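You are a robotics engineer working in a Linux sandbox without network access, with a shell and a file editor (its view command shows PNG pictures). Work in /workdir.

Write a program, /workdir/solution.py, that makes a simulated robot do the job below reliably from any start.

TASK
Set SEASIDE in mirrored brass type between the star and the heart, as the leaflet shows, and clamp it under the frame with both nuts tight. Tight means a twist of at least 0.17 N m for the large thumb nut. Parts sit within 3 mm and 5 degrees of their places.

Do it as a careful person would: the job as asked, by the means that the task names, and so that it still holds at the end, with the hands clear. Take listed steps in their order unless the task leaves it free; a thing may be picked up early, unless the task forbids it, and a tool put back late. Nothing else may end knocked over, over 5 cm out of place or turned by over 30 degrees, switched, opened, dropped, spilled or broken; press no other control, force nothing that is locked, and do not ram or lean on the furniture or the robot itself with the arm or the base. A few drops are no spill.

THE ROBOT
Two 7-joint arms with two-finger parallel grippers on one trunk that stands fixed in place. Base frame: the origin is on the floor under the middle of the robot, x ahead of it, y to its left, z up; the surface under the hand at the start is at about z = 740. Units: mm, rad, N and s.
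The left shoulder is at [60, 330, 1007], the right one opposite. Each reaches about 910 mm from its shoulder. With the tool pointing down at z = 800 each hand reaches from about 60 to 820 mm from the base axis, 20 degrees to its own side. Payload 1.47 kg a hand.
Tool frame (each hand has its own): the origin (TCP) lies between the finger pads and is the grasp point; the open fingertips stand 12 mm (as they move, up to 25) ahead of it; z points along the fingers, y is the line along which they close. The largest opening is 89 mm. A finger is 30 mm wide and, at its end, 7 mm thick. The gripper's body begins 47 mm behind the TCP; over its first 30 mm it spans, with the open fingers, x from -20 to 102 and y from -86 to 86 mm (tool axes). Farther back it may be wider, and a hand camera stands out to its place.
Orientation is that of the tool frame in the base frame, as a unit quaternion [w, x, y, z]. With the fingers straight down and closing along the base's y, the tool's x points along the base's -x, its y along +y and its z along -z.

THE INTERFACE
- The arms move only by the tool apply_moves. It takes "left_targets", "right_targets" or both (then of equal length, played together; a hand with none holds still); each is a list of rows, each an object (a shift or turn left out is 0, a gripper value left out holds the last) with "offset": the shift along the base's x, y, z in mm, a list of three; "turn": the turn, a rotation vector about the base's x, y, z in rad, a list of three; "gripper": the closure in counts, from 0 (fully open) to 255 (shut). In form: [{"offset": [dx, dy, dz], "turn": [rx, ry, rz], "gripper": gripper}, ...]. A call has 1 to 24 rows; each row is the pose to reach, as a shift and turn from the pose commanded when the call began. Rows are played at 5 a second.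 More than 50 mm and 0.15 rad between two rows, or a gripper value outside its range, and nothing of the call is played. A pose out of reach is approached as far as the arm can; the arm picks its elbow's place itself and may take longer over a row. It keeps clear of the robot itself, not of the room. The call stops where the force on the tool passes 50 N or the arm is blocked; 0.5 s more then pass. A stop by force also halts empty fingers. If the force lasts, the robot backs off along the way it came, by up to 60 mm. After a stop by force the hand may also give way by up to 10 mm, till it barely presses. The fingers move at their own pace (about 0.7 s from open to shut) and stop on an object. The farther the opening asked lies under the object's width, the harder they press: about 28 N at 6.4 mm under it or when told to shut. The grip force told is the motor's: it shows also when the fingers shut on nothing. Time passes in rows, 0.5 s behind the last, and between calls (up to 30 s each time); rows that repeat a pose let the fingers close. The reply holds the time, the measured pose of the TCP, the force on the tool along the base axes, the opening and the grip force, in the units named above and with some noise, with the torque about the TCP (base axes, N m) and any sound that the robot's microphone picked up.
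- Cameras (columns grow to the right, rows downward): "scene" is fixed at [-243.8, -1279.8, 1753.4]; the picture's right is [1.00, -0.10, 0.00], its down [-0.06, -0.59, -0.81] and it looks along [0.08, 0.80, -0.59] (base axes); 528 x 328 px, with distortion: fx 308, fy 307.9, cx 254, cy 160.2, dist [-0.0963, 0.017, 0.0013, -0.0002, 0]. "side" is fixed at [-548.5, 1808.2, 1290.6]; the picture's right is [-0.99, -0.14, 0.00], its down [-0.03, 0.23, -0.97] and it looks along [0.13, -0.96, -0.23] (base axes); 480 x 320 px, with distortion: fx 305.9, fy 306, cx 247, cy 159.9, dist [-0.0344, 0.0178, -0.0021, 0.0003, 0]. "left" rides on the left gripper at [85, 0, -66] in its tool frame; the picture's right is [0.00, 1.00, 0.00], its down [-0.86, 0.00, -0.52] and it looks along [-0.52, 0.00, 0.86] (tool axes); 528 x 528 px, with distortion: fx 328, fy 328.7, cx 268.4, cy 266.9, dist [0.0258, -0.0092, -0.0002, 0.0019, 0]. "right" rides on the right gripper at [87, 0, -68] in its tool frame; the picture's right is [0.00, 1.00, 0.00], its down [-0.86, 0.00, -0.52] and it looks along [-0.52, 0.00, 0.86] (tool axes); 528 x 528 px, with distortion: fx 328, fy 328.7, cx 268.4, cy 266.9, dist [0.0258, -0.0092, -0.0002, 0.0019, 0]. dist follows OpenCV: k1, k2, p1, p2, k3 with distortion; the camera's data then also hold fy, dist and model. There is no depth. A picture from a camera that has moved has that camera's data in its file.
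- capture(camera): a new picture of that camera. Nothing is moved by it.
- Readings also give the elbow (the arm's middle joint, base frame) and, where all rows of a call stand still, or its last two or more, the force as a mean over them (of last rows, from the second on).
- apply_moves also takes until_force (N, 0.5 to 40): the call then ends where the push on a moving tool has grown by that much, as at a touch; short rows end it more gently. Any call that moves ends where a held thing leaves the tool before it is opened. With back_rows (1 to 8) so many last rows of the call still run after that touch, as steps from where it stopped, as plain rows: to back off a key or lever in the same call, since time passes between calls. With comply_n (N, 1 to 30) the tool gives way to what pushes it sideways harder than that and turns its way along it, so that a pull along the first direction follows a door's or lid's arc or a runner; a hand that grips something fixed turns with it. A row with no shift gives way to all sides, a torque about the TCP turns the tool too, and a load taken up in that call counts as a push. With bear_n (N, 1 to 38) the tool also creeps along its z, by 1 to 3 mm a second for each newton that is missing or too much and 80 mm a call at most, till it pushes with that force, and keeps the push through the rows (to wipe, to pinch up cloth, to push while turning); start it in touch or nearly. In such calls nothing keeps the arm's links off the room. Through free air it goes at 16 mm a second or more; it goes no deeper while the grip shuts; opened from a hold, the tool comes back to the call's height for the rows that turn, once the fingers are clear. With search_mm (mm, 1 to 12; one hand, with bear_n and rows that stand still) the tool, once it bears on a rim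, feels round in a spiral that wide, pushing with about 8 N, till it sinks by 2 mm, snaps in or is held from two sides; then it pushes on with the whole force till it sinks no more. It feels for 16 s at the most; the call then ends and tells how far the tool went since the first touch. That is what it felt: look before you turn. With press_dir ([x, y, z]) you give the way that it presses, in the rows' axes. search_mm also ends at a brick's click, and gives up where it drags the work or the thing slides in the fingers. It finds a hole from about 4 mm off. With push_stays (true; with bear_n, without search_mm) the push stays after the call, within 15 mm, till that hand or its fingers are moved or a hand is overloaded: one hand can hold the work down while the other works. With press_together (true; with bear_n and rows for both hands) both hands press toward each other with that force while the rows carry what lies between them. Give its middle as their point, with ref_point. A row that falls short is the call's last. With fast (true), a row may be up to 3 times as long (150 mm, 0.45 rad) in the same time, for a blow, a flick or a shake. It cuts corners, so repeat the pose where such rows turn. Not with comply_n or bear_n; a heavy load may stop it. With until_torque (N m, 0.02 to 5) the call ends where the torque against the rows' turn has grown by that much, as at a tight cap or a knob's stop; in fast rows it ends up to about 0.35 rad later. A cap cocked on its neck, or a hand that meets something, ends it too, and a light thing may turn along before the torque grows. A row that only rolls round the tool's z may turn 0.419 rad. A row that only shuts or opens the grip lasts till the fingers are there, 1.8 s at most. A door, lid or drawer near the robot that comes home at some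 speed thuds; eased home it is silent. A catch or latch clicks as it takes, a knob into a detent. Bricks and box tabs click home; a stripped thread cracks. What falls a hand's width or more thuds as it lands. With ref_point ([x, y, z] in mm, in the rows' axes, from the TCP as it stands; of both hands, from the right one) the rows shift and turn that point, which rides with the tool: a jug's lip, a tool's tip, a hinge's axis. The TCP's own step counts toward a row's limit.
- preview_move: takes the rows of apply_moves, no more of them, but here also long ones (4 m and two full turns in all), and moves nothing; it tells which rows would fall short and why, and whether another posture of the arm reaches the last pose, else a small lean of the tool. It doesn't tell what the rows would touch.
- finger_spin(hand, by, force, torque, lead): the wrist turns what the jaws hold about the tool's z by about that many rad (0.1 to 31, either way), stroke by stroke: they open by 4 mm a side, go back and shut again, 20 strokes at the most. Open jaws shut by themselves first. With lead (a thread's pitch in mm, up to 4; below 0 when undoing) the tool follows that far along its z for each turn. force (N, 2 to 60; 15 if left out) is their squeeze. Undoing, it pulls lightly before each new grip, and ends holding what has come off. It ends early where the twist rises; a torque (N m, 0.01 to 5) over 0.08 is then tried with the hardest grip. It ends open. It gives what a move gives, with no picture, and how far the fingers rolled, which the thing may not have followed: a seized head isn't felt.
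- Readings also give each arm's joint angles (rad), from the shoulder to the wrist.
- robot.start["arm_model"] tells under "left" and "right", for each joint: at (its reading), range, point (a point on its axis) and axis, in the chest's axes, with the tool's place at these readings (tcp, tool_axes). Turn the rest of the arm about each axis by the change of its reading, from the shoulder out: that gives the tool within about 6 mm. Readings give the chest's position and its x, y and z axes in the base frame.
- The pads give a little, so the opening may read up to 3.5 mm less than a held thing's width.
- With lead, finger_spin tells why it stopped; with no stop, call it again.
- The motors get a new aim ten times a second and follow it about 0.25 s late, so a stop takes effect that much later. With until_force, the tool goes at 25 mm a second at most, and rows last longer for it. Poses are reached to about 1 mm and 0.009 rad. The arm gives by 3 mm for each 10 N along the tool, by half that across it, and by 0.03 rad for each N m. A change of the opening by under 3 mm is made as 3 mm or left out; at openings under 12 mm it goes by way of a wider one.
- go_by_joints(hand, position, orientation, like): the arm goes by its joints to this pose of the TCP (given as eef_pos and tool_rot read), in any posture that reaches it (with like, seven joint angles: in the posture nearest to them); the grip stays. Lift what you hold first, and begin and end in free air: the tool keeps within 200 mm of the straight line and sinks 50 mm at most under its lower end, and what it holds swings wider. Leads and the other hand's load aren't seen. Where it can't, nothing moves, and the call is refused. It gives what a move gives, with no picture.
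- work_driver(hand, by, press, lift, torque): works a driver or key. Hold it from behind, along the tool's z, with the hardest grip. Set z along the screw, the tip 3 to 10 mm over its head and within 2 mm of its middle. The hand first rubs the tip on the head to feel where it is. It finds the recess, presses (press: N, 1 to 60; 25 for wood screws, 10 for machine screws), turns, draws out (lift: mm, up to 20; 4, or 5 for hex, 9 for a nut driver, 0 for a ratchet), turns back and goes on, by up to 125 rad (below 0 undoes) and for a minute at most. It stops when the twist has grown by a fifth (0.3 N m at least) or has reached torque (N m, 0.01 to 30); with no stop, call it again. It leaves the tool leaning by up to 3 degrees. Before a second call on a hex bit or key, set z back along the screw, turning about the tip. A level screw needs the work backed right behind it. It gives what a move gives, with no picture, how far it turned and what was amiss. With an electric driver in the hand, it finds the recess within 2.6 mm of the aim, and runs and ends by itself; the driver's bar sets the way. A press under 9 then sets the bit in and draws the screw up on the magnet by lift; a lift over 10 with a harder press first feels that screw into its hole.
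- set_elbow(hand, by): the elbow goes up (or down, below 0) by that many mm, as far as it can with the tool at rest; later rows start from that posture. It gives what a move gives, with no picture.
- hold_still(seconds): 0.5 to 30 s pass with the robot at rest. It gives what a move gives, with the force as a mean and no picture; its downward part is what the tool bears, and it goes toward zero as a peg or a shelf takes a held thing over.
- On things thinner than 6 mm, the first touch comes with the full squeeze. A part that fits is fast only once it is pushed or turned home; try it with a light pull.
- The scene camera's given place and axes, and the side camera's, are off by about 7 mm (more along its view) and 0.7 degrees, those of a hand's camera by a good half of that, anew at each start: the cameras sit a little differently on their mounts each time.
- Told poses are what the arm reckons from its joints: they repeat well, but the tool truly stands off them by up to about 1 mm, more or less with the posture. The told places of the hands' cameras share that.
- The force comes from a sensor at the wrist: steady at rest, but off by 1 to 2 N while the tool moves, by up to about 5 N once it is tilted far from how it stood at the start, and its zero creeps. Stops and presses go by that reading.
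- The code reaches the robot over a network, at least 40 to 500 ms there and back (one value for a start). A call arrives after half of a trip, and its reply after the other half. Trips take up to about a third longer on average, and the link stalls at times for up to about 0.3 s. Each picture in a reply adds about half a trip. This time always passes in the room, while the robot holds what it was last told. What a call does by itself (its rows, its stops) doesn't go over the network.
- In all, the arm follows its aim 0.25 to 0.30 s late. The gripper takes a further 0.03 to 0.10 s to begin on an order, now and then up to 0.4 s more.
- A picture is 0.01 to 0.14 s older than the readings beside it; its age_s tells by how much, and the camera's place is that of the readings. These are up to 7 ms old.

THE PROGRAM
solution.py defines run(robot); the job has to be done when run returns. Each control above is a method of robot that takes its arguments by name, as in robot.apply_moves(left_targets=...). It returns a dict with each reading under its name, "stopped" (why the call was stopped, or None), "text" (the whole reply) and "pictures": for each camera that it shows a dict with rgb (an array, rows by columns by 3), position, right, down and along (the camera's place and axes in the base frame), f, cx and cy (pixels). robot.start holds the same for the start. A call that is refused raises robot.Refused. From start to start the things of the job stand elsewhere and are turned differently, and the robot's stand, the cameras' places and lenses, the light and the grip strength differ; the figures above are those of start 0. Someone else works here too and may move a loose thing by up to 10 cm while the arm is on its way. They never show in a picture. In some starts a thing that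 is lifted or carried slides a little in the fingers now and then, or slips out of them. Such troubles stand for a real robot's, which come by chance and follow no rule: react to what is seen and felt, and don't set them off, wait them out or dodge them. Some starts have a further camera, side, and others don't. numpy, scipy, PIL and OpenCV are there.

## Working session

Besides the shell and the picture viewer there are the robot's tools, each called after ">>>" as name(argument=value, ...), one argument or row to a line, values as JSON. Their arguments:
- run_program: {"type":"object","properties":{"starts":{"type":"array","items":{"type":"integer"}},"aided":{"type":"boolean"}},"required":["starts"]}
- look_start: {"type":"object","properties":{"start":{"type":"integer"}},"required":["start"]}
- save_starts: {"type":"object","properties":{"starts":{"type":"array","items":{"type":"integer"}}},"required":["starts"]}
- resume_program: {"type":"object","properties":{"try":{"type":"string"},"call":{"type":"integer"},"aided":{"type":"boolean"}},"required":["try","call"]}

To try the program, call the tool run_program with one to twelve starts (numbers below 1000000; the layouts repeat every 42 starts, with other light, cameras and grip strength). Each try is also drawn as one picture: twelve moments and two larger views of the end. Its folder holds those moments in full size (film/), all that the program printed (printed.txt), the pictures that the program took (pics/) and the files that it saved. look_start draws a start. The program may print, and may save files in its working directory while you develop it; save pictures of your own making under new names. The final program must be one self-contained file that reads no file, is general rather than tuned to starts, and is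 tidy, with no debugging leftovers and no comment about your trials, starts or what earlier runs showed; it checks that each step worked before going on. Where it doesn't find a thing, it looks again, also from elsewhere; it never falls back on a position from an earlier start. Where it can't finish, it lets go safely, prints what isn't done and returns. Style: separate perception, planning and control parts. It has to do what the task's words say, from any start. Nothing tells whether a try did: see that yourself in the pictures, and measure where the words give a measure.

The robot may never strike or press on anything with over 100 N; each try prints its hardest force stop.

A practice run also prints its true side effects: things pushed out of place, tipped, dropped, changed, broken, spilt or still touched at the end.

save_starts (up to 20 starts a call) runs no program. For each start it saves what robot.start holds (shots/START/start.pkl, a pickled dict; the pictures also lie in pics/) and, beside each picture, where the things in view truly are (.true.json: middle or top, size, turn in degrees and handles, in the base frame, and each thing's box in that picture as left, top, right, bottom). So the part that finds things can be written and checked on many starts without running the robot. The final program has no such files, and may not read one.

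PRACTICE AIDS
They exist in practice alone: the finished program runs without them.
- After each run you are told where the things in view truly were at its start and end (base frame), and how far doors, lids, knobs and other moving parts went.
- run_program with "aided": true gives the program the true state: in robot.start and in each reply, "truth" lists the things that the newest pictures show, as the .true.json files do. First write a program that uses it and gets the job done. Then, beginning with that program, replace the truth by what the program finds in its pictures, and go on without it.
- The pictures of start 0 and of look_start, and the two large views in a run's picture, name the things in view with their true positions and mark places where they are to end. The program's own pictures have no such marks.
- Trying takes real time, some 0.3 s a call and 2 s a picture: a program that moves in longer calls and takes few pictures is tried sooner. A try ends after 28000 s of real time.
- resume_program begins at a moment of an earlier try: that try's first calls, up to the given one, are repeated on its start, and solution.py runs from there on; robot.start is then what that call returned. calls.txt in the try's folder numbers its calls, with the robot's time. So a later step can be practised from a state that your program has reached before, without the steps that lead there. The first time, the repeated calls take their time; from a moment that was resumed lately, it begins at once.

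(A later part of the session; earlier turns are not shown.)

```bash
cd /workdir/dev; cat src/d_glyphs.py src/e_things.py
```

```text
# ======================================================================================
# Perception: types
# ======================================================================================

@lru_cache(None)
def glyph_raster(glyph, blur):
    """The raised strokes of a glyph on a raster of 0.1 mm, blurred by that many mm."""
    points = sheet(26, 26, 0.1)
    if glyph in LETTERS:
        image = np.clip((STROKE - distance_to_lines(LETTERS[glyph], points)) / 0.1 + 0.5, 0, 1)
    else:
        image = np.zeros(points.shape[:2], np.uint8)
        corners = np.round((ornament_outline(glyph) + 13) * 160).astype(np.int32)
        cv2.fillPoly(image, [corners], 1, shift=4)
    return cv2.GaussianBlur(image.astype(np.float32), (0, 0), blur * 10)


def glyph_image(glyph, points, blur):
    at = ((points[..., :2] + 13) * 10).astype(np.float32)
    return cv2.remap(glyph_raster(glyph, round(blur, 1)), at[..., 0], at[..., 1], cv2.INTER_LINEAR)


@lru_cache(None)
def glyph_bank():
    """Every glyph at every turn, as unit templates on a disc, on a raster of 1 mm."""
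    points = sheet(18, 18, 1.0)
    disc = norm(points, axis=-1) < 9.3
    labels = [(glyph, yaw) for glyph in GLYPHS for yaw in radians(np.arange(0, 360, 12))]
    bank = np.array([glyph_image(glyph, placed(turn(z=-yaw), points), 0.8)[disc]
                     for glyph, yaw in labels])
    bank -= bank.mean(1, keepdims=True)
    return labels, bank / norm(bank, axis=1, keepdims=True), disc


def fit_glyph(view, glyph, pose):
    """Slides and turns a type in the plane of its glyph till that matches the picture."""
    step = 0.4
    points = sheet(16.8, 16.8, step)
    blur = np.clip(0.2 + 0.6 * view.pixel_size(pose[:3, 3]), 0.3, 1.2)
    model = glyph_image(glyph, points, blur)
    along_y, along_x = np.gradient(model, step)
    x, y = points[..., 0], points[..., 1]
    used = (glyph_image(glyph, points, 0.9) > 0.06) | (np.hypot(x, y) < 7.2)
    terms = np.stack([model, along_x, along_y, x * along_y - y * along_x,
                      np.ones_like(x), x * model, y * model], -1)[used]
    solver = np.linalg.pinv(terms)
    for _ in range(12):
        seen = view.sample(view.rgb[..., 1], placed(pose, points + (0, 0, TYPE_HEIGHT)))[used]
        weights = solver @ seen
        if weights[0] < 3:
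            return Type(glyph, pose, 0.0)
        dx, dy, dyaw = np.clip(-weights[1:4] / weights[0], (-1, -1, -0.15), (1, 1, 0.15))
        pose = pose @ level(dx, dy, 0, dyaw)
        if np.hypot(dx, dy) + 6 * abs(dyaw) < 0.01:
            break
    return Type(glyph, pose, np.corrcoef(seen, model[used])[0, 1])


def face_colours(view, found):
    """The colours where the dark square face round this glyph has to lie."""
    points = sheet(16.4, 16.4, 0.4)
    rim = (np.abs(points).max(-1) > 5.5) & (glyph_image(found.glyph, points, 0.9) < 0.02)
    return view.sample(view.rgb, placed(found.pose, points + (0, 0, TYPE_FACE_Z)))[rim]


def is_type(view, found):
    corners = placed(found.pose, sheet(17, 17, 8.5) + (0, 0, TYPE_HEIGHT))
    red, _, blue = np.median(face_colours(view, found), 0)
    return found.score > 0.87 and red < 2 * blue + 8 and view.shows(corners).all()


def square_star(view, star):
    """Of the five turns that fit a star, the one in which its square face fits too."""
    def unevenness(found):
        colours = face_colours(view, found)
        return np.mean(np.abs(colours - np.median(colours, 0)))
    middle = shift(y=STAR_MIDDLE)
    return min((Type('star', star.pose @ middle @ turn(z=k * 2 * pi / 5) @ inv(middle), star.score)
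                for k in range(5)), key=unevenness)


def find_types(view, floor_z):
    """The upright types in a picture, taken to stand at this height."""
    labels, bank, disc = glyph_bank()
    points, green, shown = top_view(view, view.rgb[..., 1], floor_z + TYPE_HEIGHT, 1.0)
    windows = np.lib.stride_tricks.sliding_window_view(np.pad(green, 9), disc.shape)
    strokes = cv2.morphologyEx(green, cv2.MORPH_TOPHAT, np.ones((13, 13), np.uint8))
    darkest = cv2.erode(green, np.ones((13, 13), np.uint8))
    promising = cv2.blur(strokes, (11, 11)) > 0.15 * darkest + 4
    near = view.pixel_size(points) < 1.5
    rows, columns = np.nonzero(promising & near & (cv2.erode(shown.astype(np.uint8), np.ones((13, 13))) > 0))
    scores, best = np.zeros((2, *points.shape[:2]), np.float32)
    for part in np.array_split(np.arange(len(rows)), len(rows) // 8000 + 1):
        patches = windows[rows[part], columns[part]][:, disc]
        patches -= patches.mean(1, keepdims=True)
        match = patches @ bank.T / (norm(patches, axis=1, keepdims=True) + 1e-3)
        scores[rows[part], columns[part]] = match.max(1, initial=0)
        best[rows[part], columns[part]] = match.argmax(1)
    peaks = (scores > 0.62) & (scores == cv2.dilate(scores, np.ones((19, 19), np.uint8)))
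    types = []
    for row, column in zip(*np.nonzero(peaks)):
        x, y, _ = points[row, column]
        match = (bank @ windows[row, column][disc]).reshape(len(GLYPHS), -1)
        guesses = [labels[k] for k in np.argsort(-match.ravel())[:6]]
        found = max((fit_glyph(view, glyph, level(x, y, floor_z, yaw)) for glyph, yaw in guesses),
                    key=lambda t: t.score)
        if found.glyph == 'star':
            found = square_star(view, found)
        if is_type(view, found):
            types.append(found)
    return types


# ======================================================================================
# Perception: holder, frame and nuts
# ======================================================================================

def within(points, length, width):
    return (np.abs(points[..., 0]) <= length / 2) & (np.abs(points[..., 1]) <= width / 2)


def find_bar(view, likeness, z, size, window):
    """The level pose at which a bar of this size best fills what is like it, and how well."""
    step = 2.5
    points, values, _ = top_view(view, likeness.astype(np.float32), z, step)
    best = (-1.0, None)
    for yaw in radians(np.arange(0, 180, 3)):
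        local = placed(turn(z=-yaw), sheet(size[0] + 40, size[0] + 40, step))
        inside = within(local, *size) & ~within(local, *window)
        around = within(local, size[0] + 32, size[1] + 32) & ~within(local, size[0] + 10, size[1] + 10)
        kernel = (inside / inside.sum() - around / around.sum()).astype(np.float32) / 2
        _, score, _, (column, row) = cv2.minMaxLoc(
            cv2.filter2D(values, -1, kernel, borderType=cv2.BORDER_CONSTANT))
        if score > best[0]:
            best = (score, level(*points[row, column], yaw))
    return best


def outline(view, pose, sides):
    """The edges that bound a part in this view.

    Each side is (axis, half length, profile); its profile lists corners as (offset, height).
    """
    camera = placed(inv(pose), view.pose[:3, 3])
    segments = []
    for axis, half, profile in sides:
        out, along = np.eye(3)[axis], np.eye(3)[1 - axis]
        for sign in (-1, 1):
            offset, z = max(profile, key=lambda c: (c[0] - sign * camera[axis]) / (camera[2] - c[1]))
            middle = sign * offset * out + (0, 0, z)
            segments.append((middle - half * along, middle + half * along, sign * out))
    edges = Edges.of(segments, 1.5)
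    margins = [view.shows(placed(pose, edges.points + side * edges.lighter)) for side in (-1.5, 1.5)]
    return edges.only(margins[0] & margins[1])


def fit_part(view, image, pose, sides, spread, reach):
    """Refines a part's pose on its outline.  Gives the pose, and the edge points that were found."""
    for reaches in ((reach, reach / 2 + 1), (2.5, 2)):
        edges = outline(view, pose, sides)
        if len(edges.points) < 30:
            return pose, 0.0, edges
        values, found = edges.fit(view, image, lambda v: inv(pose @ nudge(v * spread)) @ view.pose, 6, reaches)
        pose = pose @ nudge(values * spread)
    return pose, found.mean(), edges.only(found)


def ends_seen(edges):
    """How many of a bar's two ends are among these edge points."""
    across = np.abs(edges.lighter[:, 0]) > 0.5
    return sum(np.sum(across & (end * edges.points[:, 0] > 0)) >= 6 for end in (-1, 1))


# The holder's polished flanks mirror the table, so its grey ends at their upper edges.
HOLDER_SIDES = [(1, 119, [(26, POCKET_Z), (18, RIM_Z)]),
                (0, 16, [(126, POCKET_Z), (124, RIM_Z)])]
FRAME_SIDES = [(1, 118, [(22, 0), (22, FRAME_HEIGHT)]),
               (0, 16, [(125, 0), (125, FRAME_HEIGHT)]),
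               (0, 7, [(-FRAME_WINDOW[0] / 2, 0), (-FRAME_WINDOW[0] / 2, FRAME_HEIGHT)])]


def greyness(view):
    """One on grey things, minus one on the wooden table and on brass."""
    return np.clip((view.camera.wood_warmth - 0.05 - view.warmth) / 0.025, -1, 1)


def is_brass(view):
    """Where the picture is yellower than wood.  Brass looks paler where it gleams."""
    excess = cv2.blur(view.yellowness, (3, 3)) - view.camera.wood_yellowness
    return (excess > np.interp(view.rgb[..., 1], (160, 210), (0.07, 0.03))) & (view.grey > 30)


def floor_under(view, pose, radius):
    """The height of what a thing stands on, by the colour round it: a grey board or the table."""
    points = placed(at_height(pose, BOARD_Z), ring(radius, 1).points)
    grey = view.sample(greyness(view).astype(np.float32), points[None])[0] > 0
    return BOARD_Z if grey[view.shows(points)].sum() > 0.35 * view.shows(points).sum() else TABLE_Z


def moved_to_floor(view, pose, height, floor_z):
    """The pose, moved along the line of sight to its top till it stands on that floor."""
    eye, top = view.pose[:3, 3], placed(pose, (0, 0, height))
    return shift(*(top - eye) * (floor_z - pose[2, 3]) / (top[2] - eye[2])) @ pose


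def standing_types(view):
    """The types that stand on a board or on the table."""
    types = []
    for found in find_types(view, BOARD_Z):
        floor_z = floor_under(view, found.pose, 23)
        types.append(fit_glyph(view, found.glyph, moved_to_floor(view, found.pose, TYPE_HEIGHT, floor_z)))
    return types


def fit_holder(view, pose, reach=6):
    """As fit_part.  The holder's place along its length stays as it is unless an end is seen."""
    image = view.rgb[..., 0] - view.rgb[..., 2]
    fitted, share, edges = fit_part(view, image, pose, HOLDER_SIDES, (5, 5, 0, 0, 0, 0.03), reach)
    if not ends_seen(edges):
        fitted = fitted @ shift(x=(inv(fitted) @ pose)[0, 3])
    return fitted, share, edges


def find_holder(view):
    score, pose = find_bar(view, greyness(view), TABLE_Z + POCKET_Z, HOLDER_SIZE, window=(192, 30))
    if score < 0.72:
        return None
    pose, share, edges = fit_holder(view, pose @ shift(z=-POCKET_Z))
    return pose if share > 0.55 and ends_seen(edges) == 2 else None


def pocket_edges(view, holder, empty):
    """The pockets' rim near the camera, and where the empty pockets' dark walls meet their floors and tops."""
    eye = placed(inv(holder), view.pose[:3, 3])[0]
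    half = len(ROW) * POCKET_PITCH / 2 - 2
    edges = Edges.of([((-half, side * 14.3, RIM_Z), (half, side * 14.3, RIM_Z), (0, side, 0)) for side in (-1, 1)], 2)
    for place in empty:
        for side in (-1, 1):
            for offset, z, lighter in ((9.4, POCKET_Z, -side), (10.15, RIM_Z - 0.3, side)):
                x = pocket(np.eye(4), place)[0, 3] + side * offset
                if side * (x - eye) > 3:
                    edges += Edges.of([((x, -10, z), (x, 10, z), (lighter, 0, 0))], 1)
    return edges.only((np.abs(edges.points[:, 0] - eye) < 60) & view.shows(placed(holder, edges.points)))


def fit_pockets(view, holder, empty):
    """Refines the holder's pose on a close view of its pockets; None if they aren't there."""
    spread = np.array([2, 2, 0, 0, 0, 0.02])
    edges = pocket_edges(view, holder, empty)
    if len(edges.points) < 30:
        return None
    offsets = sorted(np.arange(-7, 7.1, 0.5), key=abs)
    has_walls = np.any(edges.lighter[:, 0])
    holder = max((holder @ shift(x, y) for x in (offsets if has_walls else [0]) for y in offsets),
                 key=lambda pose: edges.contrast(view, view.grey, inv(pose) @ view.pose))
    edges = pocket_edges(view, holder, empty)
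    values, found = edges.fit(view, np.log(view.grey + 10),
                              lambda v: inv(holder @ nudge(v * spread)) @ view.pose, 6, (2, 1.5, 1.5))
    note('pockets', holder @ nudge(values * spread), found.mean())
    return holder @ nudge(values * spread) if found.mean() > 0.6 else None


def shows_label(view, holder):
    """Whether the red FRONT label is seen on this side of the holder."""
    flank = holder @ shift(0, -HOLDER_SIZE[1] / 2, POCKET_Z / 2) @ turn(x=pi / 2)
    points = placed(flank, sheet(80, 30, 1.0))
    red, green, blue = np.moveaxis(view.sample(view.rgb, points), -1, 0)
    label = (red > 1.35 * green) & (red - green > 2 * (green - blue)) & view.shows(points)
    return label.sum() > 150 and placed(inv(flank), view.pose[:3, 3])[2] > 0


def fit_held_frame(view, pose, lengthwise=False):
    """As fit_part, for a close view.  Its place along its length needs a plain ground behind the window."""
    def clearest(sides, steps):
        edges = outline(view, pose, sides)
        return max((pose @ step for step in steps),
                   key=lambda pose: edges.contrast(view, view.grey, inv(pose) @ view.pose))

    pose = clearest(FRAME_SIDES[:1], [shift(z=z) for z in np.arange(-8, 8.1)])
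    pose, share, edges = fit_part(view, view.grey, pose, FRAME_SIDES[:1], (0, 1, 5, 0.01, 0.04, 0.01), 12)
    if lengthwise and share:
        pose = clearest(FRAME_SIDES[2:], [shift(x) for x in np.arange(-10, 10.1, 0.25)])
        return fit_part(view, view.grey, pose, FRAME_SIDES, (3, 1, 1, 0.01, 0.01, 0.01), 5)
    return pose, share, edges


def frame_sits(view, seat):
    """Whether a close view shows the frame down at its seat, with both of its ends."""
    frame, share, _ = fit_held_frame(view, seat)
    ends = placed(inv(seat) @ frame, [(-STUD_X, 0, 0), (STUD_X, 0, 0)])
    note('ends', ends, share)
    return share > 0.5 and ends[:, 2].max() < 7


def find_frame(view):
    surround = cv2.morphologyEx(cv2.blur(view.grey, (5, 5)), cv2.MORPH_CLOSE, np.ones((121, 121), np.uint8))
    darkness = np.clip((0.55 - view.grey / (surround + 1)) / 0.1, -1, 1)
    score, pose = find_bar(view, darkness, BOARD_Z + 12, FRAME_SIZE, FRAME_WINDOW)
    if score < 0.55:
        return None
    pose, share, edges = fit_part(view, view.grey, pose @ shift(z=-FRAME_HEIGHT), FRAME_SIDES, (5, 5, 2, 0, 0, 0.03), 6)
    note('frame', pose, score, share, ends_seen(edges))
    return pose if share > 0.45 and ends_seen(edges) == 2 else None


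def ring(radius, lighter):
    angle = np.linspace(0, 2 * pi, 36, endpoint=False)
    out = np.c_[np.cos(angle), np.sin(angle), np.zeros(36)]
    return Edges(radius * out, out[:, [1, 0, 2]] * (-1, 1, 0), lighter * out)


def fit_nut(view, pose, spread=(2, 2, 0)):
    """Refines a nut's place on its bore and the rim of its top; None if they aren't there."""
    top = pose @ shift(z=NUT_HEIGHT)
    colour = np.median(view.sample(view.rgb, placed(top, ring(8, 1).points)[None])[0], 0)
    unlike = np.minimum(norm(view.rgb - colour, axis=-1), 0.45 * norm(colour)).astype(np.float32)
    edges = ring(NUT_BORE / 2, -1) + ring(NUT_WIDTH / 2, 1)
    reach = 1.5 / view.pixel_size(top[:3, 3]) + 1
    values, found = edges.fit(view, unlike, lambda v: inv(top @ shift(*v * spread)) @ view.pose, 3, (reach, 2, 2))
    return pose @ shift(*values * spread) if found.mean() > 0.55 else None


def shows_nut(view, pose):
    """Whether the bright top of a nut is seen at about this pose on the dark frame."""
    face = placed(pose @ shift(z=NUT_HEIGHT), ring(8, 1).points)
    return np.mean(view.sample(view.rgb[..., 0], face[None]) > 120) > 0.8


def nut_rise(view, pose):
    """How far above this pose a nut stands, by where a slanting view shows its dark bore."""
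    def darkness(rise):
        bore, face = (view.sample(view.grey, placed(pose @ shift(z=NUT_HEIGHT + rise), ring(radius, 1).points)[None])
                      for radius in (NUT_BORE / 2 - 0.7, NUT_BORE / 2 + 0.7))
        return face.mean() - bore.mean()
    return max(np.arange(-3, 9, 0.25), key=darkness)


def find_nuts(view, floor_z):
    """The nuts that stand at this height: brass discs with a dark bore."""
    step = 1.0
    points, red, shown = top_view(view, view.rgb[..., 0], floor_z + NUT_HEIGHT, step)
    radius = norm(sheet(24, 24, step), axis=-1)

    def mean_over(image, chosen):
        return cv2.filter2D(image.astype(np.float32), -1, (chosen / chosen.sum()).astype(np.float32))

    face = (radius > 4.5) & (radius < 10.5)
    gleams = view.rgb[..., 1] > 200
    brass = view.sample(np.float32(is_brass(view) | gleams), points) > 0.5
    level_red = mean_over(red, face) + 1
    unevenness = np.sqrt(np.maximum(mean_over(red ** 2, face) - (level_red - 1) ** 2, 0)) / level_red
    score = (1 - mean_over(red, radius < 2.1) / level_red - 2 * unevenness) * (mean_over(brass & shown, face) > 0.9)
    peaks = (score > 0.12) & (score == cv2.dilate(score, np.ones((21, 21), np.uint8)))
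    nuts = [fit_nut(view, shift(*point) @ shift(z=-NUT_HEIGHT)) for point in points[peaks]]
    return [nut for nut in nuts if nut is not None]


def standing_nuts(view):
    """The nuts that stand on a board or on the table."""
    return [moved_to_floor(view, nut, NUT_HEIGHT, floor_under(view, nut, 22)) for nut in find_nuts(view, BOARD_Z)]


def find_strays(view, known, z):
    """The places, at this height, of patches of brass of a part's size outside the known pieces."""
    unknown = is_brass(view) & ~cv2.dilate(np.uint8(view.silhouette(known)), np.ones((7, 7))).astype(bool)
    points, patches, shown = top_view(view, np.float32(unknown), z, 1.0)
    patches = cv2.morphologyEx(np.uint8(patches > 0.5), cv2.MORPH_CLOSE, np.ones((5, 5)))
    count, labels = cv2.connectedComponents(cv2.morphologyEx(patches, cv2.MORPH_OPEN, np.ones((5, 5))))
    plain = cv2.erode(np.uint8(shown & (view.pixel_size(points) < 1.25)), np.ones((7, 7))) > 0
    places = []
    for patch in (labels == label for label in range(1, count)):
        _, sides, _ = cv2.minAreaRect(np.float32(points[patch][:, :2]))
        if patch.sum() > 130 and max(sides) < min(42, 3 * min(sides)) and plain[patch].all():
            places.append(points[patch].mean(0))
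    return places


def fit_resting(views, shape, point):
    """How a part rests on the table near this point: the level pose under it, and its tilt toward that pose's x."""
    darks = [view.grey < 0.3 * np.median(view.grey[:300]) for view in views]
    solids = [is_brass(view) | dark for view, dark in zip(views, darks)]

    def misfit(rest, under):
        pose = under @ shape.resting(*rest)
        count = 0
        for view, solid, dark in zip(views, solids, darks):
            wrong = 2 * (view.silhouette([placed(pose, piece) for piece in shape.pieces]) ^ solid).view(np.uint8)
            if shape.dark_face is not None:
                faces_camera = placed(inv(pose), view.pose[:3, 3])[2] > shape.dark_face[0, 2]
                wrong += view.silhouette([placed(pose, shape.dark_face)] * int(faces_camera)) ^ dark
            count += np.vdot(wrong, view.clear)
        return count

    def refined(rest, under):
        for step in (3, 3, 1.5, 1.5, 0.7, 0.7):
            for move in np.diag([step, step, 0, 0.05 * step])[[0, 1, 3]]:
                under = min((under @ level(*sign * move) for sign in (0, -1, 1)), key=lambda u: misfit(rest, u))
        return rest, under

    turns = [level(*point[:2], TABLE_Z, yaw) for yaw in radians(np.arange(0, 360, 20))]
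    fits = [refined(rest, under) for rest in shape.rests for under in sorted(turns, key=lambda u: misfit(rest, u))[:3]]
    (tilt, _), under = min(fits, key=lambda fit: misfit(*fit))
    note('resting', np.degrees(tilt), under, [int(misfit(*fit) - misfit((tilt, _), under)) for fit in fits])
    return under, tilt
```

```bash
cd /workdir/dev; cat src/f_bench.py src/g_planning.py src/h_control.py
```

```text
# ======================================================================================
# Perception: what is known of the table
# ======================================================================================

def types_in_pockets(view, holder, slack):
    """For each place seen to hold its type the right way round, how far that is from the pocket's middle."""
    offsets = {}
    for found in find_types(view, holder[2, 3] + POCKET_Z):
        period = pi if found.glyph in HALF_TURN_GLYPHS else 2 * pi
        for place, glyph in enumerate(ROW):
            offset = inv(pocket(holder, place)) @ found.pose
            if glyph == found.glyph and norm(offset[:2, 3]) < slack and abs(wrap(yaw_of(offset), period)) < radians(5):
                offsets[place] = offset[:2, 3]
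    return offsets


def align_to_row(view, holder, offsets):
    """The holder's pose as its types tell it.  Those seen from straight above count most."""
    places = np.array(list(offsets))
    along, across = np.array(list(offsets.values())).T
    points = np.array([pocket(np.eye(4), place)[:3, 3] for place in places])
    sizes = view.pixel_size(placed(holder, points + (0, 0, TYPE_HEIGHT)))
    weights = (sizes.min() / sizes) ** 2
    slope = 0.0
    if np.ptp(places) >= 4:
        slope = np.polyfit(points[:, 0], across, 1, w=weights)[0]
    return holder @ level(np.average(along, weights=weights ** 6),
                          np.average(across - slope * points[:, 0], weights=weights), 0, slope)


class Bench:
    """The places of the parts, as last seen."""

    def __init__(self):
        self.holder = None
        self.frame = None
        self.types = []     # the loose ones
        self.nuts = []
        self.filled = 0     # how many types are set
        self.framed = False
        self.screwed = set()    # the ends of the holder that have their nut
        self.area = None    # least and greatest x and y of the part of the table that the job takes up

    def note_area(self):
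        places = np.array([(WORK_X, 0), *(pose[:2, 3] for pose in [self.frame, *self.nuts, *(t.pose for t in self.types)])])
        self.area = places.min(0), places.max(0)

    def in_area(self, point, margin):
        low, high = self.area
        return np.all((point[:2] > low - margin) & (point[:2] < high + margin))

    def on_holder(self, pose):
        return self.holder is not None and within(placed(inv(self.holder), pose[:3, 3]), *np.add(HOLDER_SIZE, 10))

    def is_loose(self, view, pose, height):
        """Whether a part, seen as if it stood at this pose, can't just as well stand on the holder."""
        raised = moved_to_floor(view, pose, height, TABLE_Z + NUT_SEAT_Z)
        return not self.on_holder(pose) and not self.on_holder(raised)

    @staticmethod
    def is_stale(view, pose, seen):
        """Whether this view shows a place well enough to replace what was known of it."""
        points = placed(pose, sheet(36, 36, 18) + (0, 0, TYPE_FACE_Z))
        plain = view.shows(points).all() and view.pixel_size(pose[:3, 3]) < 1.0
        return plain or any(apart(pose, other) < 15 for other in seen)

    def note_types(self, view):
        seen = [t for t in standing_types(view) if self.is_loose(view, t.pose, TYPE_HEIGHT)]
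        self.types = seen + [t for t in self.types if not self.is_stale(view, t.pose, [s.pose for s in seen])]

    def note_nuts(self, view):
        seen = [nut for nut in standing_nuts(view) if self.is_loose(view, nut, NUT_HEIGHT)]
        self.nuts = seen + [nut for nut in self.nuts if not self.is_stale(view, nut, seen)]

    def note_row(self, view, filled):
        """Refines the holder's pose, taking it to hold that many types.

        Gives the places whose types are seen to sit right, or None if the holder isn't where it was.
        """
        empty = range(filled, len(ROW))
        holder = fit_pockets(view, self.holder, empty) if empty else self.holder
        if holder is None:
            return None
        offsets = types_in_pockets(view, holder, 3 if empty else 8)
        note('row', *(f'{place}:{x:.1f},{y:.1f}' for place, (x, y) in offsets.items()))
        if not empty:
            middle = np.median(list(offsets.values()) or [(0, 0)], 0)
            offsets = {place: offset for place, offset in offsets.items() if norm(offset - middle) < 2.2}
            if not offsets:
                return None
            holder = align_to_row(view, holder, offsets)
        self.holder = holder
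        return set(offsets)

    def forget(self, pose):
        self.types = [t for t in self.types if apart(t.pose, pose) > 1]
        self.nuts = [nut for nut in self.nuts if apart(nut, pose) > 1]

    def brass_parts(self):
        """Each as its pose and its shape."""
        return [*((t.pose, TYPE_SHAPE) for t in self.types),
                *((nut, NUT_SHAPE) for nut in self.nuts),
                *((pocket(self.holder, place), TYPE_SHAPE) for place in range(self.filled)),
                *((self.holder @ shift(end * STUD_X, 0, NUT_SEAT_Z + rise), NUT_SHAPE)
                  for end in self.screwed for rise in (0, THREAD_TURNS * THREAD_PITCH))]

    def strays(self, view):
        """The places of brass parts that neither stand free nor sit where they belong."""
        known = [placed(pose, piece) for pose, shape in self.brass_parts() for piece in shape.pieces]
        low, high = (find_strays(view, known, TABLE_Z + z) for z in (15, STUD_Z))
        places = [p for p in high if self.on_holder(shift(*p))]
        places += [p for p in low if self.in_area(p, 100) and all(norm(p[:2] - q[:2]) > 35 for q in places)]
        note('strays', places)
        return places

    def obstacles(self):
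        """Each as its pose and its length, width and height."""
        pieces = [(pose, piece) for pose, shape in self.brass_parts() for piece in shape.pieces]
        pieces += [(self.holder, box(*HOLDER_SIZE, 0, POCKET_Z)), (self.holder, box(*RIM_SIZE, 0, RIM_Z))]
        pieces += [(self.holder @ shift(end * STUD_X), cylinder(NUT_BORE, 0, STUD_Z)) for end in (-1, 1)]
        if self.framed:
            pieces.append((self.holder, box(*FRAME_SIZE, 0, NUT_SEAT_Z)))
        return [(pose, piece.max(0) * (2, 2, 1)) for pose, piece in pieces]


# ======================================================================================
# Planning
# ======================================================================================

SAFE_Z = 857.0          # TCP height from which the empty hand may travel by its joints
CARRY_Z = 790.0         # height of the underside of a carried part
LONGEST_STRETCH = 643.0     # from shoulder to wrist
LOOK_RAY = np.array([-np.sin(0.15), 0, np.cos(0.15)])   # tool axes; clear of the fingers
FINGER_WIDTH = 32.0
FINGER_THICKNESS = 9.0
HAND_CORNERS = [(104, -30, -47), (104, 30, -47), (115, 0, -67), (0, -86, -47), (0, 86, -47)]


class Kinematics:
    """Tells whether, and with which joint angles, an arm reaches a pose with its elbow up."""

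    def __init__(self, start, side):
        model = start['arm_model'][side]
        chest = np.array(start['chest position'])
        self.sign = 1 if side == 'left' else -1
        self.rest = np.array(model['at'])
        self.limits = np.array(model['range']).T + [[0.08], [-0.08]]
        self.points = np.array(model['point']) + chest
        self.axes = np.array(model['axis']) / norm(model['axis'], axis=1, keepdims=True)
        self.tool = shift(*(model['tcp'] + chest))
        self.tool[:3, :3] = Rotation.from_matrix(np.array(model['tool_axes']).T).as_matrix()
        self.shoulder = self.points[1]

    def bearing(self, pose):
        return np.arctan2(*(pose[:3, 3] - self.shoulder)[1::-1])

    def roll(self, pose):
        """About the angle of the last joint."""
        return wrap(self.sign * (yaw_of(pose @ DOWN) - self.bearing(pose)) - pi)

    def rolled(self, pose, roll):
        """A downward tool at the place of this pose, with the last joint at about that angle."""
        return shift(*pose[:3, 3]) @ attitude(self.bearing(pose) + self.sign * (roll + pi))

    def forward(self, angles):
        moved, points, axes = np.eye(4), [], []
        for point, axis, angle in zip(self.points, self.axes, angles - self.rest):
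            points.append(placed(moved, point))
            axes.append(moved[:3, :3] @ axis)
            moved = moved @ shift(*point) @ turn(*axis * angle) @ shift(*-point)
        return moved @ self.tool, np.array(points), np.array(axes)

    def solve(self, pose):
        """Joint angles for this pose, or None."""
        angles = np.array([-self.sign * self.bearing(pose), 0.3, 0, 1.3, 0, 1.0, self.roll(pose)])
        for _ in range(40):
            reached, points, axes = self.forward(angles)
            error = np.r_[pose[:3, 3] - reached[:3, 3], 300 * turn_between(reached, pose)]
            if norm(error) < 0.5:
                in_range = np.all((angles > self.limits[0]) & (angles < self.limits[1]))
                return angles if in_range and norm(points[5] - self.shoulder) < LONGEST_STRETCH else None
            jacobian = np.vstack([np.cross(axes, reached[:3, 3] - points).T, 300 * axes.T])
            jacobian[:, 2] = 0
            step = jacobian.T @ np.linalg.solve(jacobian @ jacobian.T + 25 * np.eye(6), error)
            angles = angles + step / max(1, np.abs(step).max() / 0.3)
        return None

    def reaches(self, *poses):
        return all(self.solve(pose) is not None for pose in poses)

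    def slides(self, start, goal):
        """Whether the wrist stays within its range on a straight way without a turn."""
        rolls = self.roll(start), self.roll(goal)
        return np.abs(rolls).max() < self.limits[1, -1] - 0.1 and np.ptp(rolls) < pi

    def swing(self, start, goal):
        """The turn about the vertical from start to goal that keeps the wrist within its range."""
        direct = wrap(yaw_of(goal) - yaw_of(start))
        if abs(direct) < 0.1:
            return direct
        return self.sign * (self.roll(goal) - self.roll(start)) + self.bearing(goal) - self.bearing(start)


def straight_path(start, goal, swing, step, angle_step):
    """Evenly spaced poses that lead from start to goal, turning by swing about the vertical."""
    way = goal[:3, 3] - start[:3, 3]
    tilt = turn_between(start, turn(z=-swing) @ goal)
    count = int(max(norm(way) / step, (abs(swing) + norm(tilt)) / angle_step)) + 1
    path = []
    for share in np.arange(1, count + 1) / count:
        pose = turn(z=share * swing) @ turn(*share * tilt) @ start
        pose[:3, 3] = start[:3, 3] + share * way
        path.append(pose)
    return path


def attitude(yaw, lean=0.0):
    """A downward tool, turned about the vertical and leant about the line its fingers close along."""
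    return turn(z=yaw) @ turn(y=lean) @ DOWN


def looking_at(point, tool, camera):
    """The tool, shifted at its height till its camera looks nearly straight down on the point."""
    eye = placed(tool, camera.mount[:3, 3])
    ray = tool[:3, :3] @ LOOK_RAY
    seen = eye + ray * (point[2] - eye[2]) / ray[2]
    return shift(*(point - seen)) @ tool


def grip_pose(x, tip_z, yaw, lean, width):
    """A grip in the part's frame, by the place of the middle of the fingertips and their lowest corner."""
    lowest = FINGER_WIDTH / 2 * abs(np.sin(lean))
    return shift(x, 0, tip_z + lowest) @ attitude(yaw, lean) @ shift(z=-fingertip(width))


def clearance(points, obstacles):
    """Least horizontal distance of the points from those obstacles that reach up to them."""
    least, lowest = np.inf, points[:, 2].min()
    for pose, size in obstacles:
        if pose[2, 3] + size[2] > lowest - 1.2:
            outside = np.abs((points - pose[:3, 3]) @ pose[:3, :2]) - size[:2] / 2
            least = min(least, norm(np.maximum(outside, 0), axis=-1).min())
    return least


def finger_room(grip, obstacles):
    """How far from the obstacles the fingers stay while they come down and shut."""
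    tip = fingertip(grip.width)
    across = np.linspace(grip.width / 2, grip.opening / 2 + FINGER_THICKNESS, 6)
    x, y, z = np.meshgrid(np.linspace(-0.5, 0.5, 11) * FINGER_WIDTH, np.r_[-across, across], (tip, tip - 15))
    return clearance(placed(grip.tool, np.c_[x.ravel(), y.ravel(), z.ravel()]), obstacles)


def overhang(tool, back):
    """How far the hand's body passes a wall that rises from x = back and leans away like the leaflet."""
    corners = placed(tool, HAND_CORNERS)
    return max(0.0, np.max(corners[:, 0] - back - 0.5 * (corners[:, 2] - TABLE_Z)))


@dataclass
class Grip:
    """A way to take a part."""
    part: np.ndarray        # where the part is
    hold: np.ndarray        # the tool in the part's frame
    width: float
    opening: float
    cost: float
    leeway: float = 2.5         # how far short of their height the fingers may meet the floor
    excess: float = 2.5         # how much wider the part may turn out to be
    goal: np.ndarray = None     # where the part is to go

    @property
    def tool(self):
        return self.part @ self.hold

    @property
    def hover(self):
        return at_height(self.tool, SAFE_Z)


def best_grip(grips, arm, bench, goals):
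    """The cheapest grip that has room and is within reach, also at one of the part's goals; or None."""
    kinematics = arm.kinematics
    obstacles = bench.obstacles()
    rated = []
    for grip in grips:
        room = finger_room(grip, [other for other in obstacles if 1e-6 < apart(other[0], grip.part) < 200])
        if room < 1.5:
            continue
        detour = min(2.0, 0.05 * apart(arm.aim, grip.tool)) + min(2.0, norm(turn_between(arm.aim, grip.tool)))
        cost = grip.cost + 2 * max(0, 6 - room) + overhang(grip.tool, bench.area[1][0] + 55) + detour
        rated += [(cost + 2 * abs(kinematics.swing(grip.tool, goal @ grip.hold)), replace(grip, goal=goal))
                  for goal in goals]
    for cost, grip in sorted(rated, key=lambda pair: pair[0]):
        if kinematics.reaches(grip.hover, grip.tool, grip.goal @ grip.hold):
            return replace(grip, cost=cost)
    return None


def setting_grips(found):
    """Grips that set a type beside its neighbour: the fingers stand out toward the empty pockets."""
    flips = (0, pi) if found.glyph in HALF_TURN_GLYPHS else (0,)
    return [Grip(found.pose @ turn(z=flip), grip_pose(7 + 0.2 * abs(lean), 10, yaw, radians(lean), TYPE_BODY),
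                 TYPE_BODY, opening, 2 * abs(lean) + 30 - opening)
            for flip in flips for yaw in (0, pi) for lean in (0, -4, 4, -8, 8) for opening in (30, 25)]


def fetching_grips(found):
    """Grips that only bring a type to where it is easier to take."""
    return [Grip(found.pose, turn(z=yaw) @ grip_pose(x, 9, 0, radians(lean), TYPE_BODY),
                 TYPE_BODY, opening, abs(lean) + abs(x) + 30 - opening)
            for yaw in np.arange(4) * pi / 2 for x in (0, -8, 8, -14, 14)
            for lean in (0, -7, 7, -14, 14, -21, 21, -28, 28) for opening in (30, 24)]


def holder_grips(holder):
    return [Grip(holder, grip_pose(x, 3.5, yaw, radians(lean), HOLDER_SIZE[1]), HOLDER_SIZE[1], 72,
                 2 * abs(lean) + 0.3 * abs(x))
            for yaw in (0, pi) for x in (0, -25, 25, -50, 50, -75, 75) for lean in (0, -7, 7, -14, 14)]


def frame_grips(frame):
    """Grips a little off the frame's middle, so that the camera sees an end of its window."""
    return [Grip(frame @ turn(z=flip), grip_pose(-x, -5, 0, radians(lean), FRAME_SIZE[1]), FRAME_SIZE[1], 62,
                 3 * abs(lean) + 0.3 * abs(x - 15), leeway=9)
            for flip in (0, pi) for x in (15, 28, 41) for lean in (0, -5, 5, -10, 10)]


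# A nut is held by the top of its head alone, so that the turning fingers pass over the types.
NUT_HOLD = grip_pose(0, NUT_HEIGHT - 7, 0, 0, NUT_WIDTH)
NUT_OPENING = 37


def nut_grips(nut):
    return [Grip(nut @ turn(z=yaw), NUT_HOLD, NUT_WIDTH, NUT_OPENING, 0)
            for yaw in radians(np.arange(0, 360, 30))]


def grabbing_grips(point, floor_z):
    """Grips on a part that lies there in any way, as low as the things under it allow."""
    heights = [floor_z, *(TABLE_Z + z - 1.5 for z in (POCKET_Z, RIM_Z, NUT_SEAT_Z, POCKET_Z + TYPE_HEIGHT, STUD_Z))]
    return [Grip(level(*point[:2], z, yaw), grip_pose(x, 3, 0, radians(lean), 16), 16, opening,
                 2 * (z - floor_z) + abs(x) + abs(lean) + 0.5 * (50 - opening), leeway=12, excess=22)
            for z in heights for yaw in radians(np.arange(0, 360, 30))
            for x, lean in ((0, 0), (-9, 0), (9, 0), (-15, 0), (15, 0), (0, -18)) for opening in (50, 40)]


STEEPEST_LEAN = radians(75)


def righting_grips(under, tilt, shape):
    """Grips that have the camera on the side of a lying part's top, so that the hand can lean far over."""
    x = 7 if tilt > radians(150) else 12.5
    return [Grip(under @ turn(z=yaw), grip_pose(x, 2, pi, 0, shape.width), shape.width, shape.width + 16,
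                 100 * abs(yaw), excess=9) for yaw in (0, -0.12, 0.12, -0.24, 0.24)]


def likeliest_offset(misses, play):
    """Where to try next for a hole with this much play, after these tries have missed it."""
    spots = play * sheet(10, 10, 0.33).reshape(-1, 3)
    chance = (1 + (norm(spots, axis=1) / play) ** 2) ** -2
    for miss in misses:
        chance[np.abs(spots - miss)[:, :2].max(1) < play] *= 0.1
    goes_in = np.abs(spots[:, None] - spots).max(-1) < 0.8 * play
    return spots[np.argmax(goes_in @ chance)]


def free_spot(bench, arm):
    """A place on the bare table, on the arm's side of the holder, to put a small part down.

    It is turned so that the hand has room and reach to lean toward its -x.
    """
    sign = arm.kinematics.sign
    spots = [level(WORK_X - 50, sign * y, TABLE_Z, sign * radians(-120)) for y in (195, 255, 315)]

    def room(spot):
        under_hand = placed(spot, sheet(180, 60, 10).reshape(-1, 3) - (60, 0, 0))
        return min(20, clearance(under_hand, bench.obstacles()))

    return max(spots, key=room)


# ======================================================================================
# Control
# ======================================================================================

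class Setback(Exception):
    """A step went wrong; another attempt may put it right."""


class Arm:
    """One arm with its gripper and its camera."""

    def __init__(self, robot, side):
        self.robot = robot
        self.side = side
        self.reply = robot.start
        self.kinematics = Kinematics(robot.start, side)
        self.camera = Camera(robot.start['pictures'][side], self.pose)
        self.aim = self.pose    # the commanded pose, from which rows are counted
        self.load = None        # the grip by which a part is being carried
        self.last_hold = self.pose  # where the hand last held a part, or tried to

    @property
    def pose(self):
        w, x, y, z = self.reply[f'{self.side}_tool_rot']
        pose = shift(*self.reply[f'{self.side}_eef_pos'])
        pose[:3, :3] = Rotation.from_quat([x, y, z, w]).as_matrix()
        return pose

    @property
    def opening(self):
        return self.reply[f'{self.side}_gripper_width']

    def call(self, control, **arguments):
        """Runs a control of the robot and gives the reason why it stopped, if any."""
        try:
            self.reply = getattr(self.robot, control)(**arguments)
        except self.robot.Refused as refusal:
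            raise Setback(f'{control} was refused: {refusal}') from refusal
        if self.load:
            self.last_hold = self.pose
            if self.opening < self.load.width / 2:
                self.load, self.aim = None, self.pose
                raise Setback(f'a part slipped out of the {self.side} hand')
        return self.reply['stopped']

    def rows(self, rows, **options):
        return self.call('apply_moves', **{f'{self.side}_targets': rows}, **options)

    def look(self):
        self.call('hold_still', seconds=0.5)
        picture = self.robot.capture(camera=self.side)['pictures'][self.side]
        return View(picture, self.camera, self.pose, self.opening)

    def open(self, opening):
        self.load = None
        if abs(opening - self.opening) > 1:
            self.rows([{'gripper': int(np.clip(round((89.2 - opening) / 0.3525), 0, 255))}])

    def shut_on(self, width, excess=2.5):
        self.last_hold = self.pose
        self.rows([{'gripper': 255}])
        if not -4 < self.opening - width < excess:
            raise Setback(f'the {self.side} hand missed its grip')

    def play(self, path, **options):
        """Goes through these poses and gives the reason why it stopped early, if it did."""
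        for first in range(0, len(path), 20):
            part = path[first:first + 20]
            stopped = self.rows([{'offset': (pose[:3, 3] - self.aim[:3, 3]).tolist(),
                                  'turn': turn_between(self.aim, pose).tolist()} for pose in part], **options)
            if stopped:
                self.aim = self.pose
                return stopped
            self.aim = part[-1]
        return None

    def move(self, goal, step=35.0, angle_step=0.14):
        """Goes straight to the goal, with or without a load."""
        swing = self.kinematics.swing(self.aim, goal)
        stopped = self.play(straight_path(self.aim, goal, swing, step, angle_step))
        if stopped or norm(self.pose[:3, 3] - goal[:3, 3]) > 8:
            self.aim = self.pose
            raise Setback(f'the {self.side} hand fell short: {stopped or "out of reach"}')

    def rise(self, z):
        if self.aim[2, 3] < z - 1:
            self.move(at_height(self.aim, z), step=20)

    def reachable(self, poses):
        for pose in poses:
            if self.kinematics.reaches(pose):
                return pose
        raise Setback(f'a place is out of reach of the {self.side} hand')

    def travel(self, goal):
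        """Takes the empty hand to a goal at or over the safe height."""
        angles = self.kinematics.solve(goal)
        if angles is None:
            raise Setback(f'a pose is out of reach of the {self.side} hand')
        self.rise(SAFE_Z)
        x, y, z, w = Rotation.from_matrix(goal[:3, :3]).as_quat().tolist()
        stopped = self.call('go_by_joints', hand=self.side, position=goal[:3, 3].tolist(),
                            orientation=[w, x, y, z], like=angles.tolist())
        self.aim = self.pose if stopped else goal
        if stopped:
            raise Setback(f'the {self.side} hand was stopped: {stopped}')

    def lower(self, z, force, slow=10.0, beyond=0.0):
        """Goes straight down to this height or that far beyond, slowly at the end, or till it meets the force.

        Returns how far above the height it ended.
        """
        start = self.aim
        heights = np.r_[np.arange(z + slow, start[2, 3] - 1, 5.0)[::-1],
                        np.arange(z - beyond, min(z + slow, start[2, 3]) - 0.5, 2.0)[::-1]]
        if self.play([at_height(start, height) for height in heights], until_force=force):
            if apart(self.aim, start) < 2:
                self.aim = at_height(start, self.aim[2, 3])
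        return self.pose[2, 3] - z

    def insert(self, seat, slack, play, force=5, slow=10.0):
        """Takes the held part over its place and down, and tells whether it came within slack of the seat.

        Where it meets the rim, it is lifted and tried a little to the side.
        """
        self.move(at_height(seat, self.aim[2, 3]))
        misses = []
        while self.lower(seat[2, 3], force, slow, beyond=2) > slack:
            note('miss', self.pose[2, 3] - seat[2, 3], inv(seat) @ self.pose)
            misses.append((inv(seat) @ self.pose)[:3, 3])
            if len(misses) > 14:
                return False
            z = self.pose[2, 3] + 3
            self.play([at_height(self.aim, z), at_height(seat @ shift(*likeliest_offset(misses, play)), z)])
        note('insert', len(misses), self.pose[2, 3] - seat[2, 3], inv(seat) @ self.pose)
        return True

    def twist(self, angle, step, sink=0.0, **options):
        """Turns the downward tool clockwise on the spot.  Tells whether it was stopped."""
        start = self.aim
        goal = shift(z=-sink) @ start @ turn(z=angle)
        stopped = self.play(straight_path(start, goal, -angle, 50, step), **options)
        if stopped:
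            self.aim = shift(*start[:2, 3], self.aim[2, 3]) @ attitude(yaw_of(self.aim @ DOWN))
        return bool(stopped)

    def roll_to(self, roll, z):
        self.twist(self.kinematics.sign * (self.kinematics.roll(self.aim) - roll), 0.4, self.aim[2, 3] - z)

    def stroke(self, *twist, **options):
        """Grips the nut between the fingers, twists and lets go.  Tells whether the twist was stopped."""
        self.shut_on(NUT_WIDTH)
        stopped = self.twist(*twist, **options)
        self.open(NUT_OPENING)
        return stopped
```

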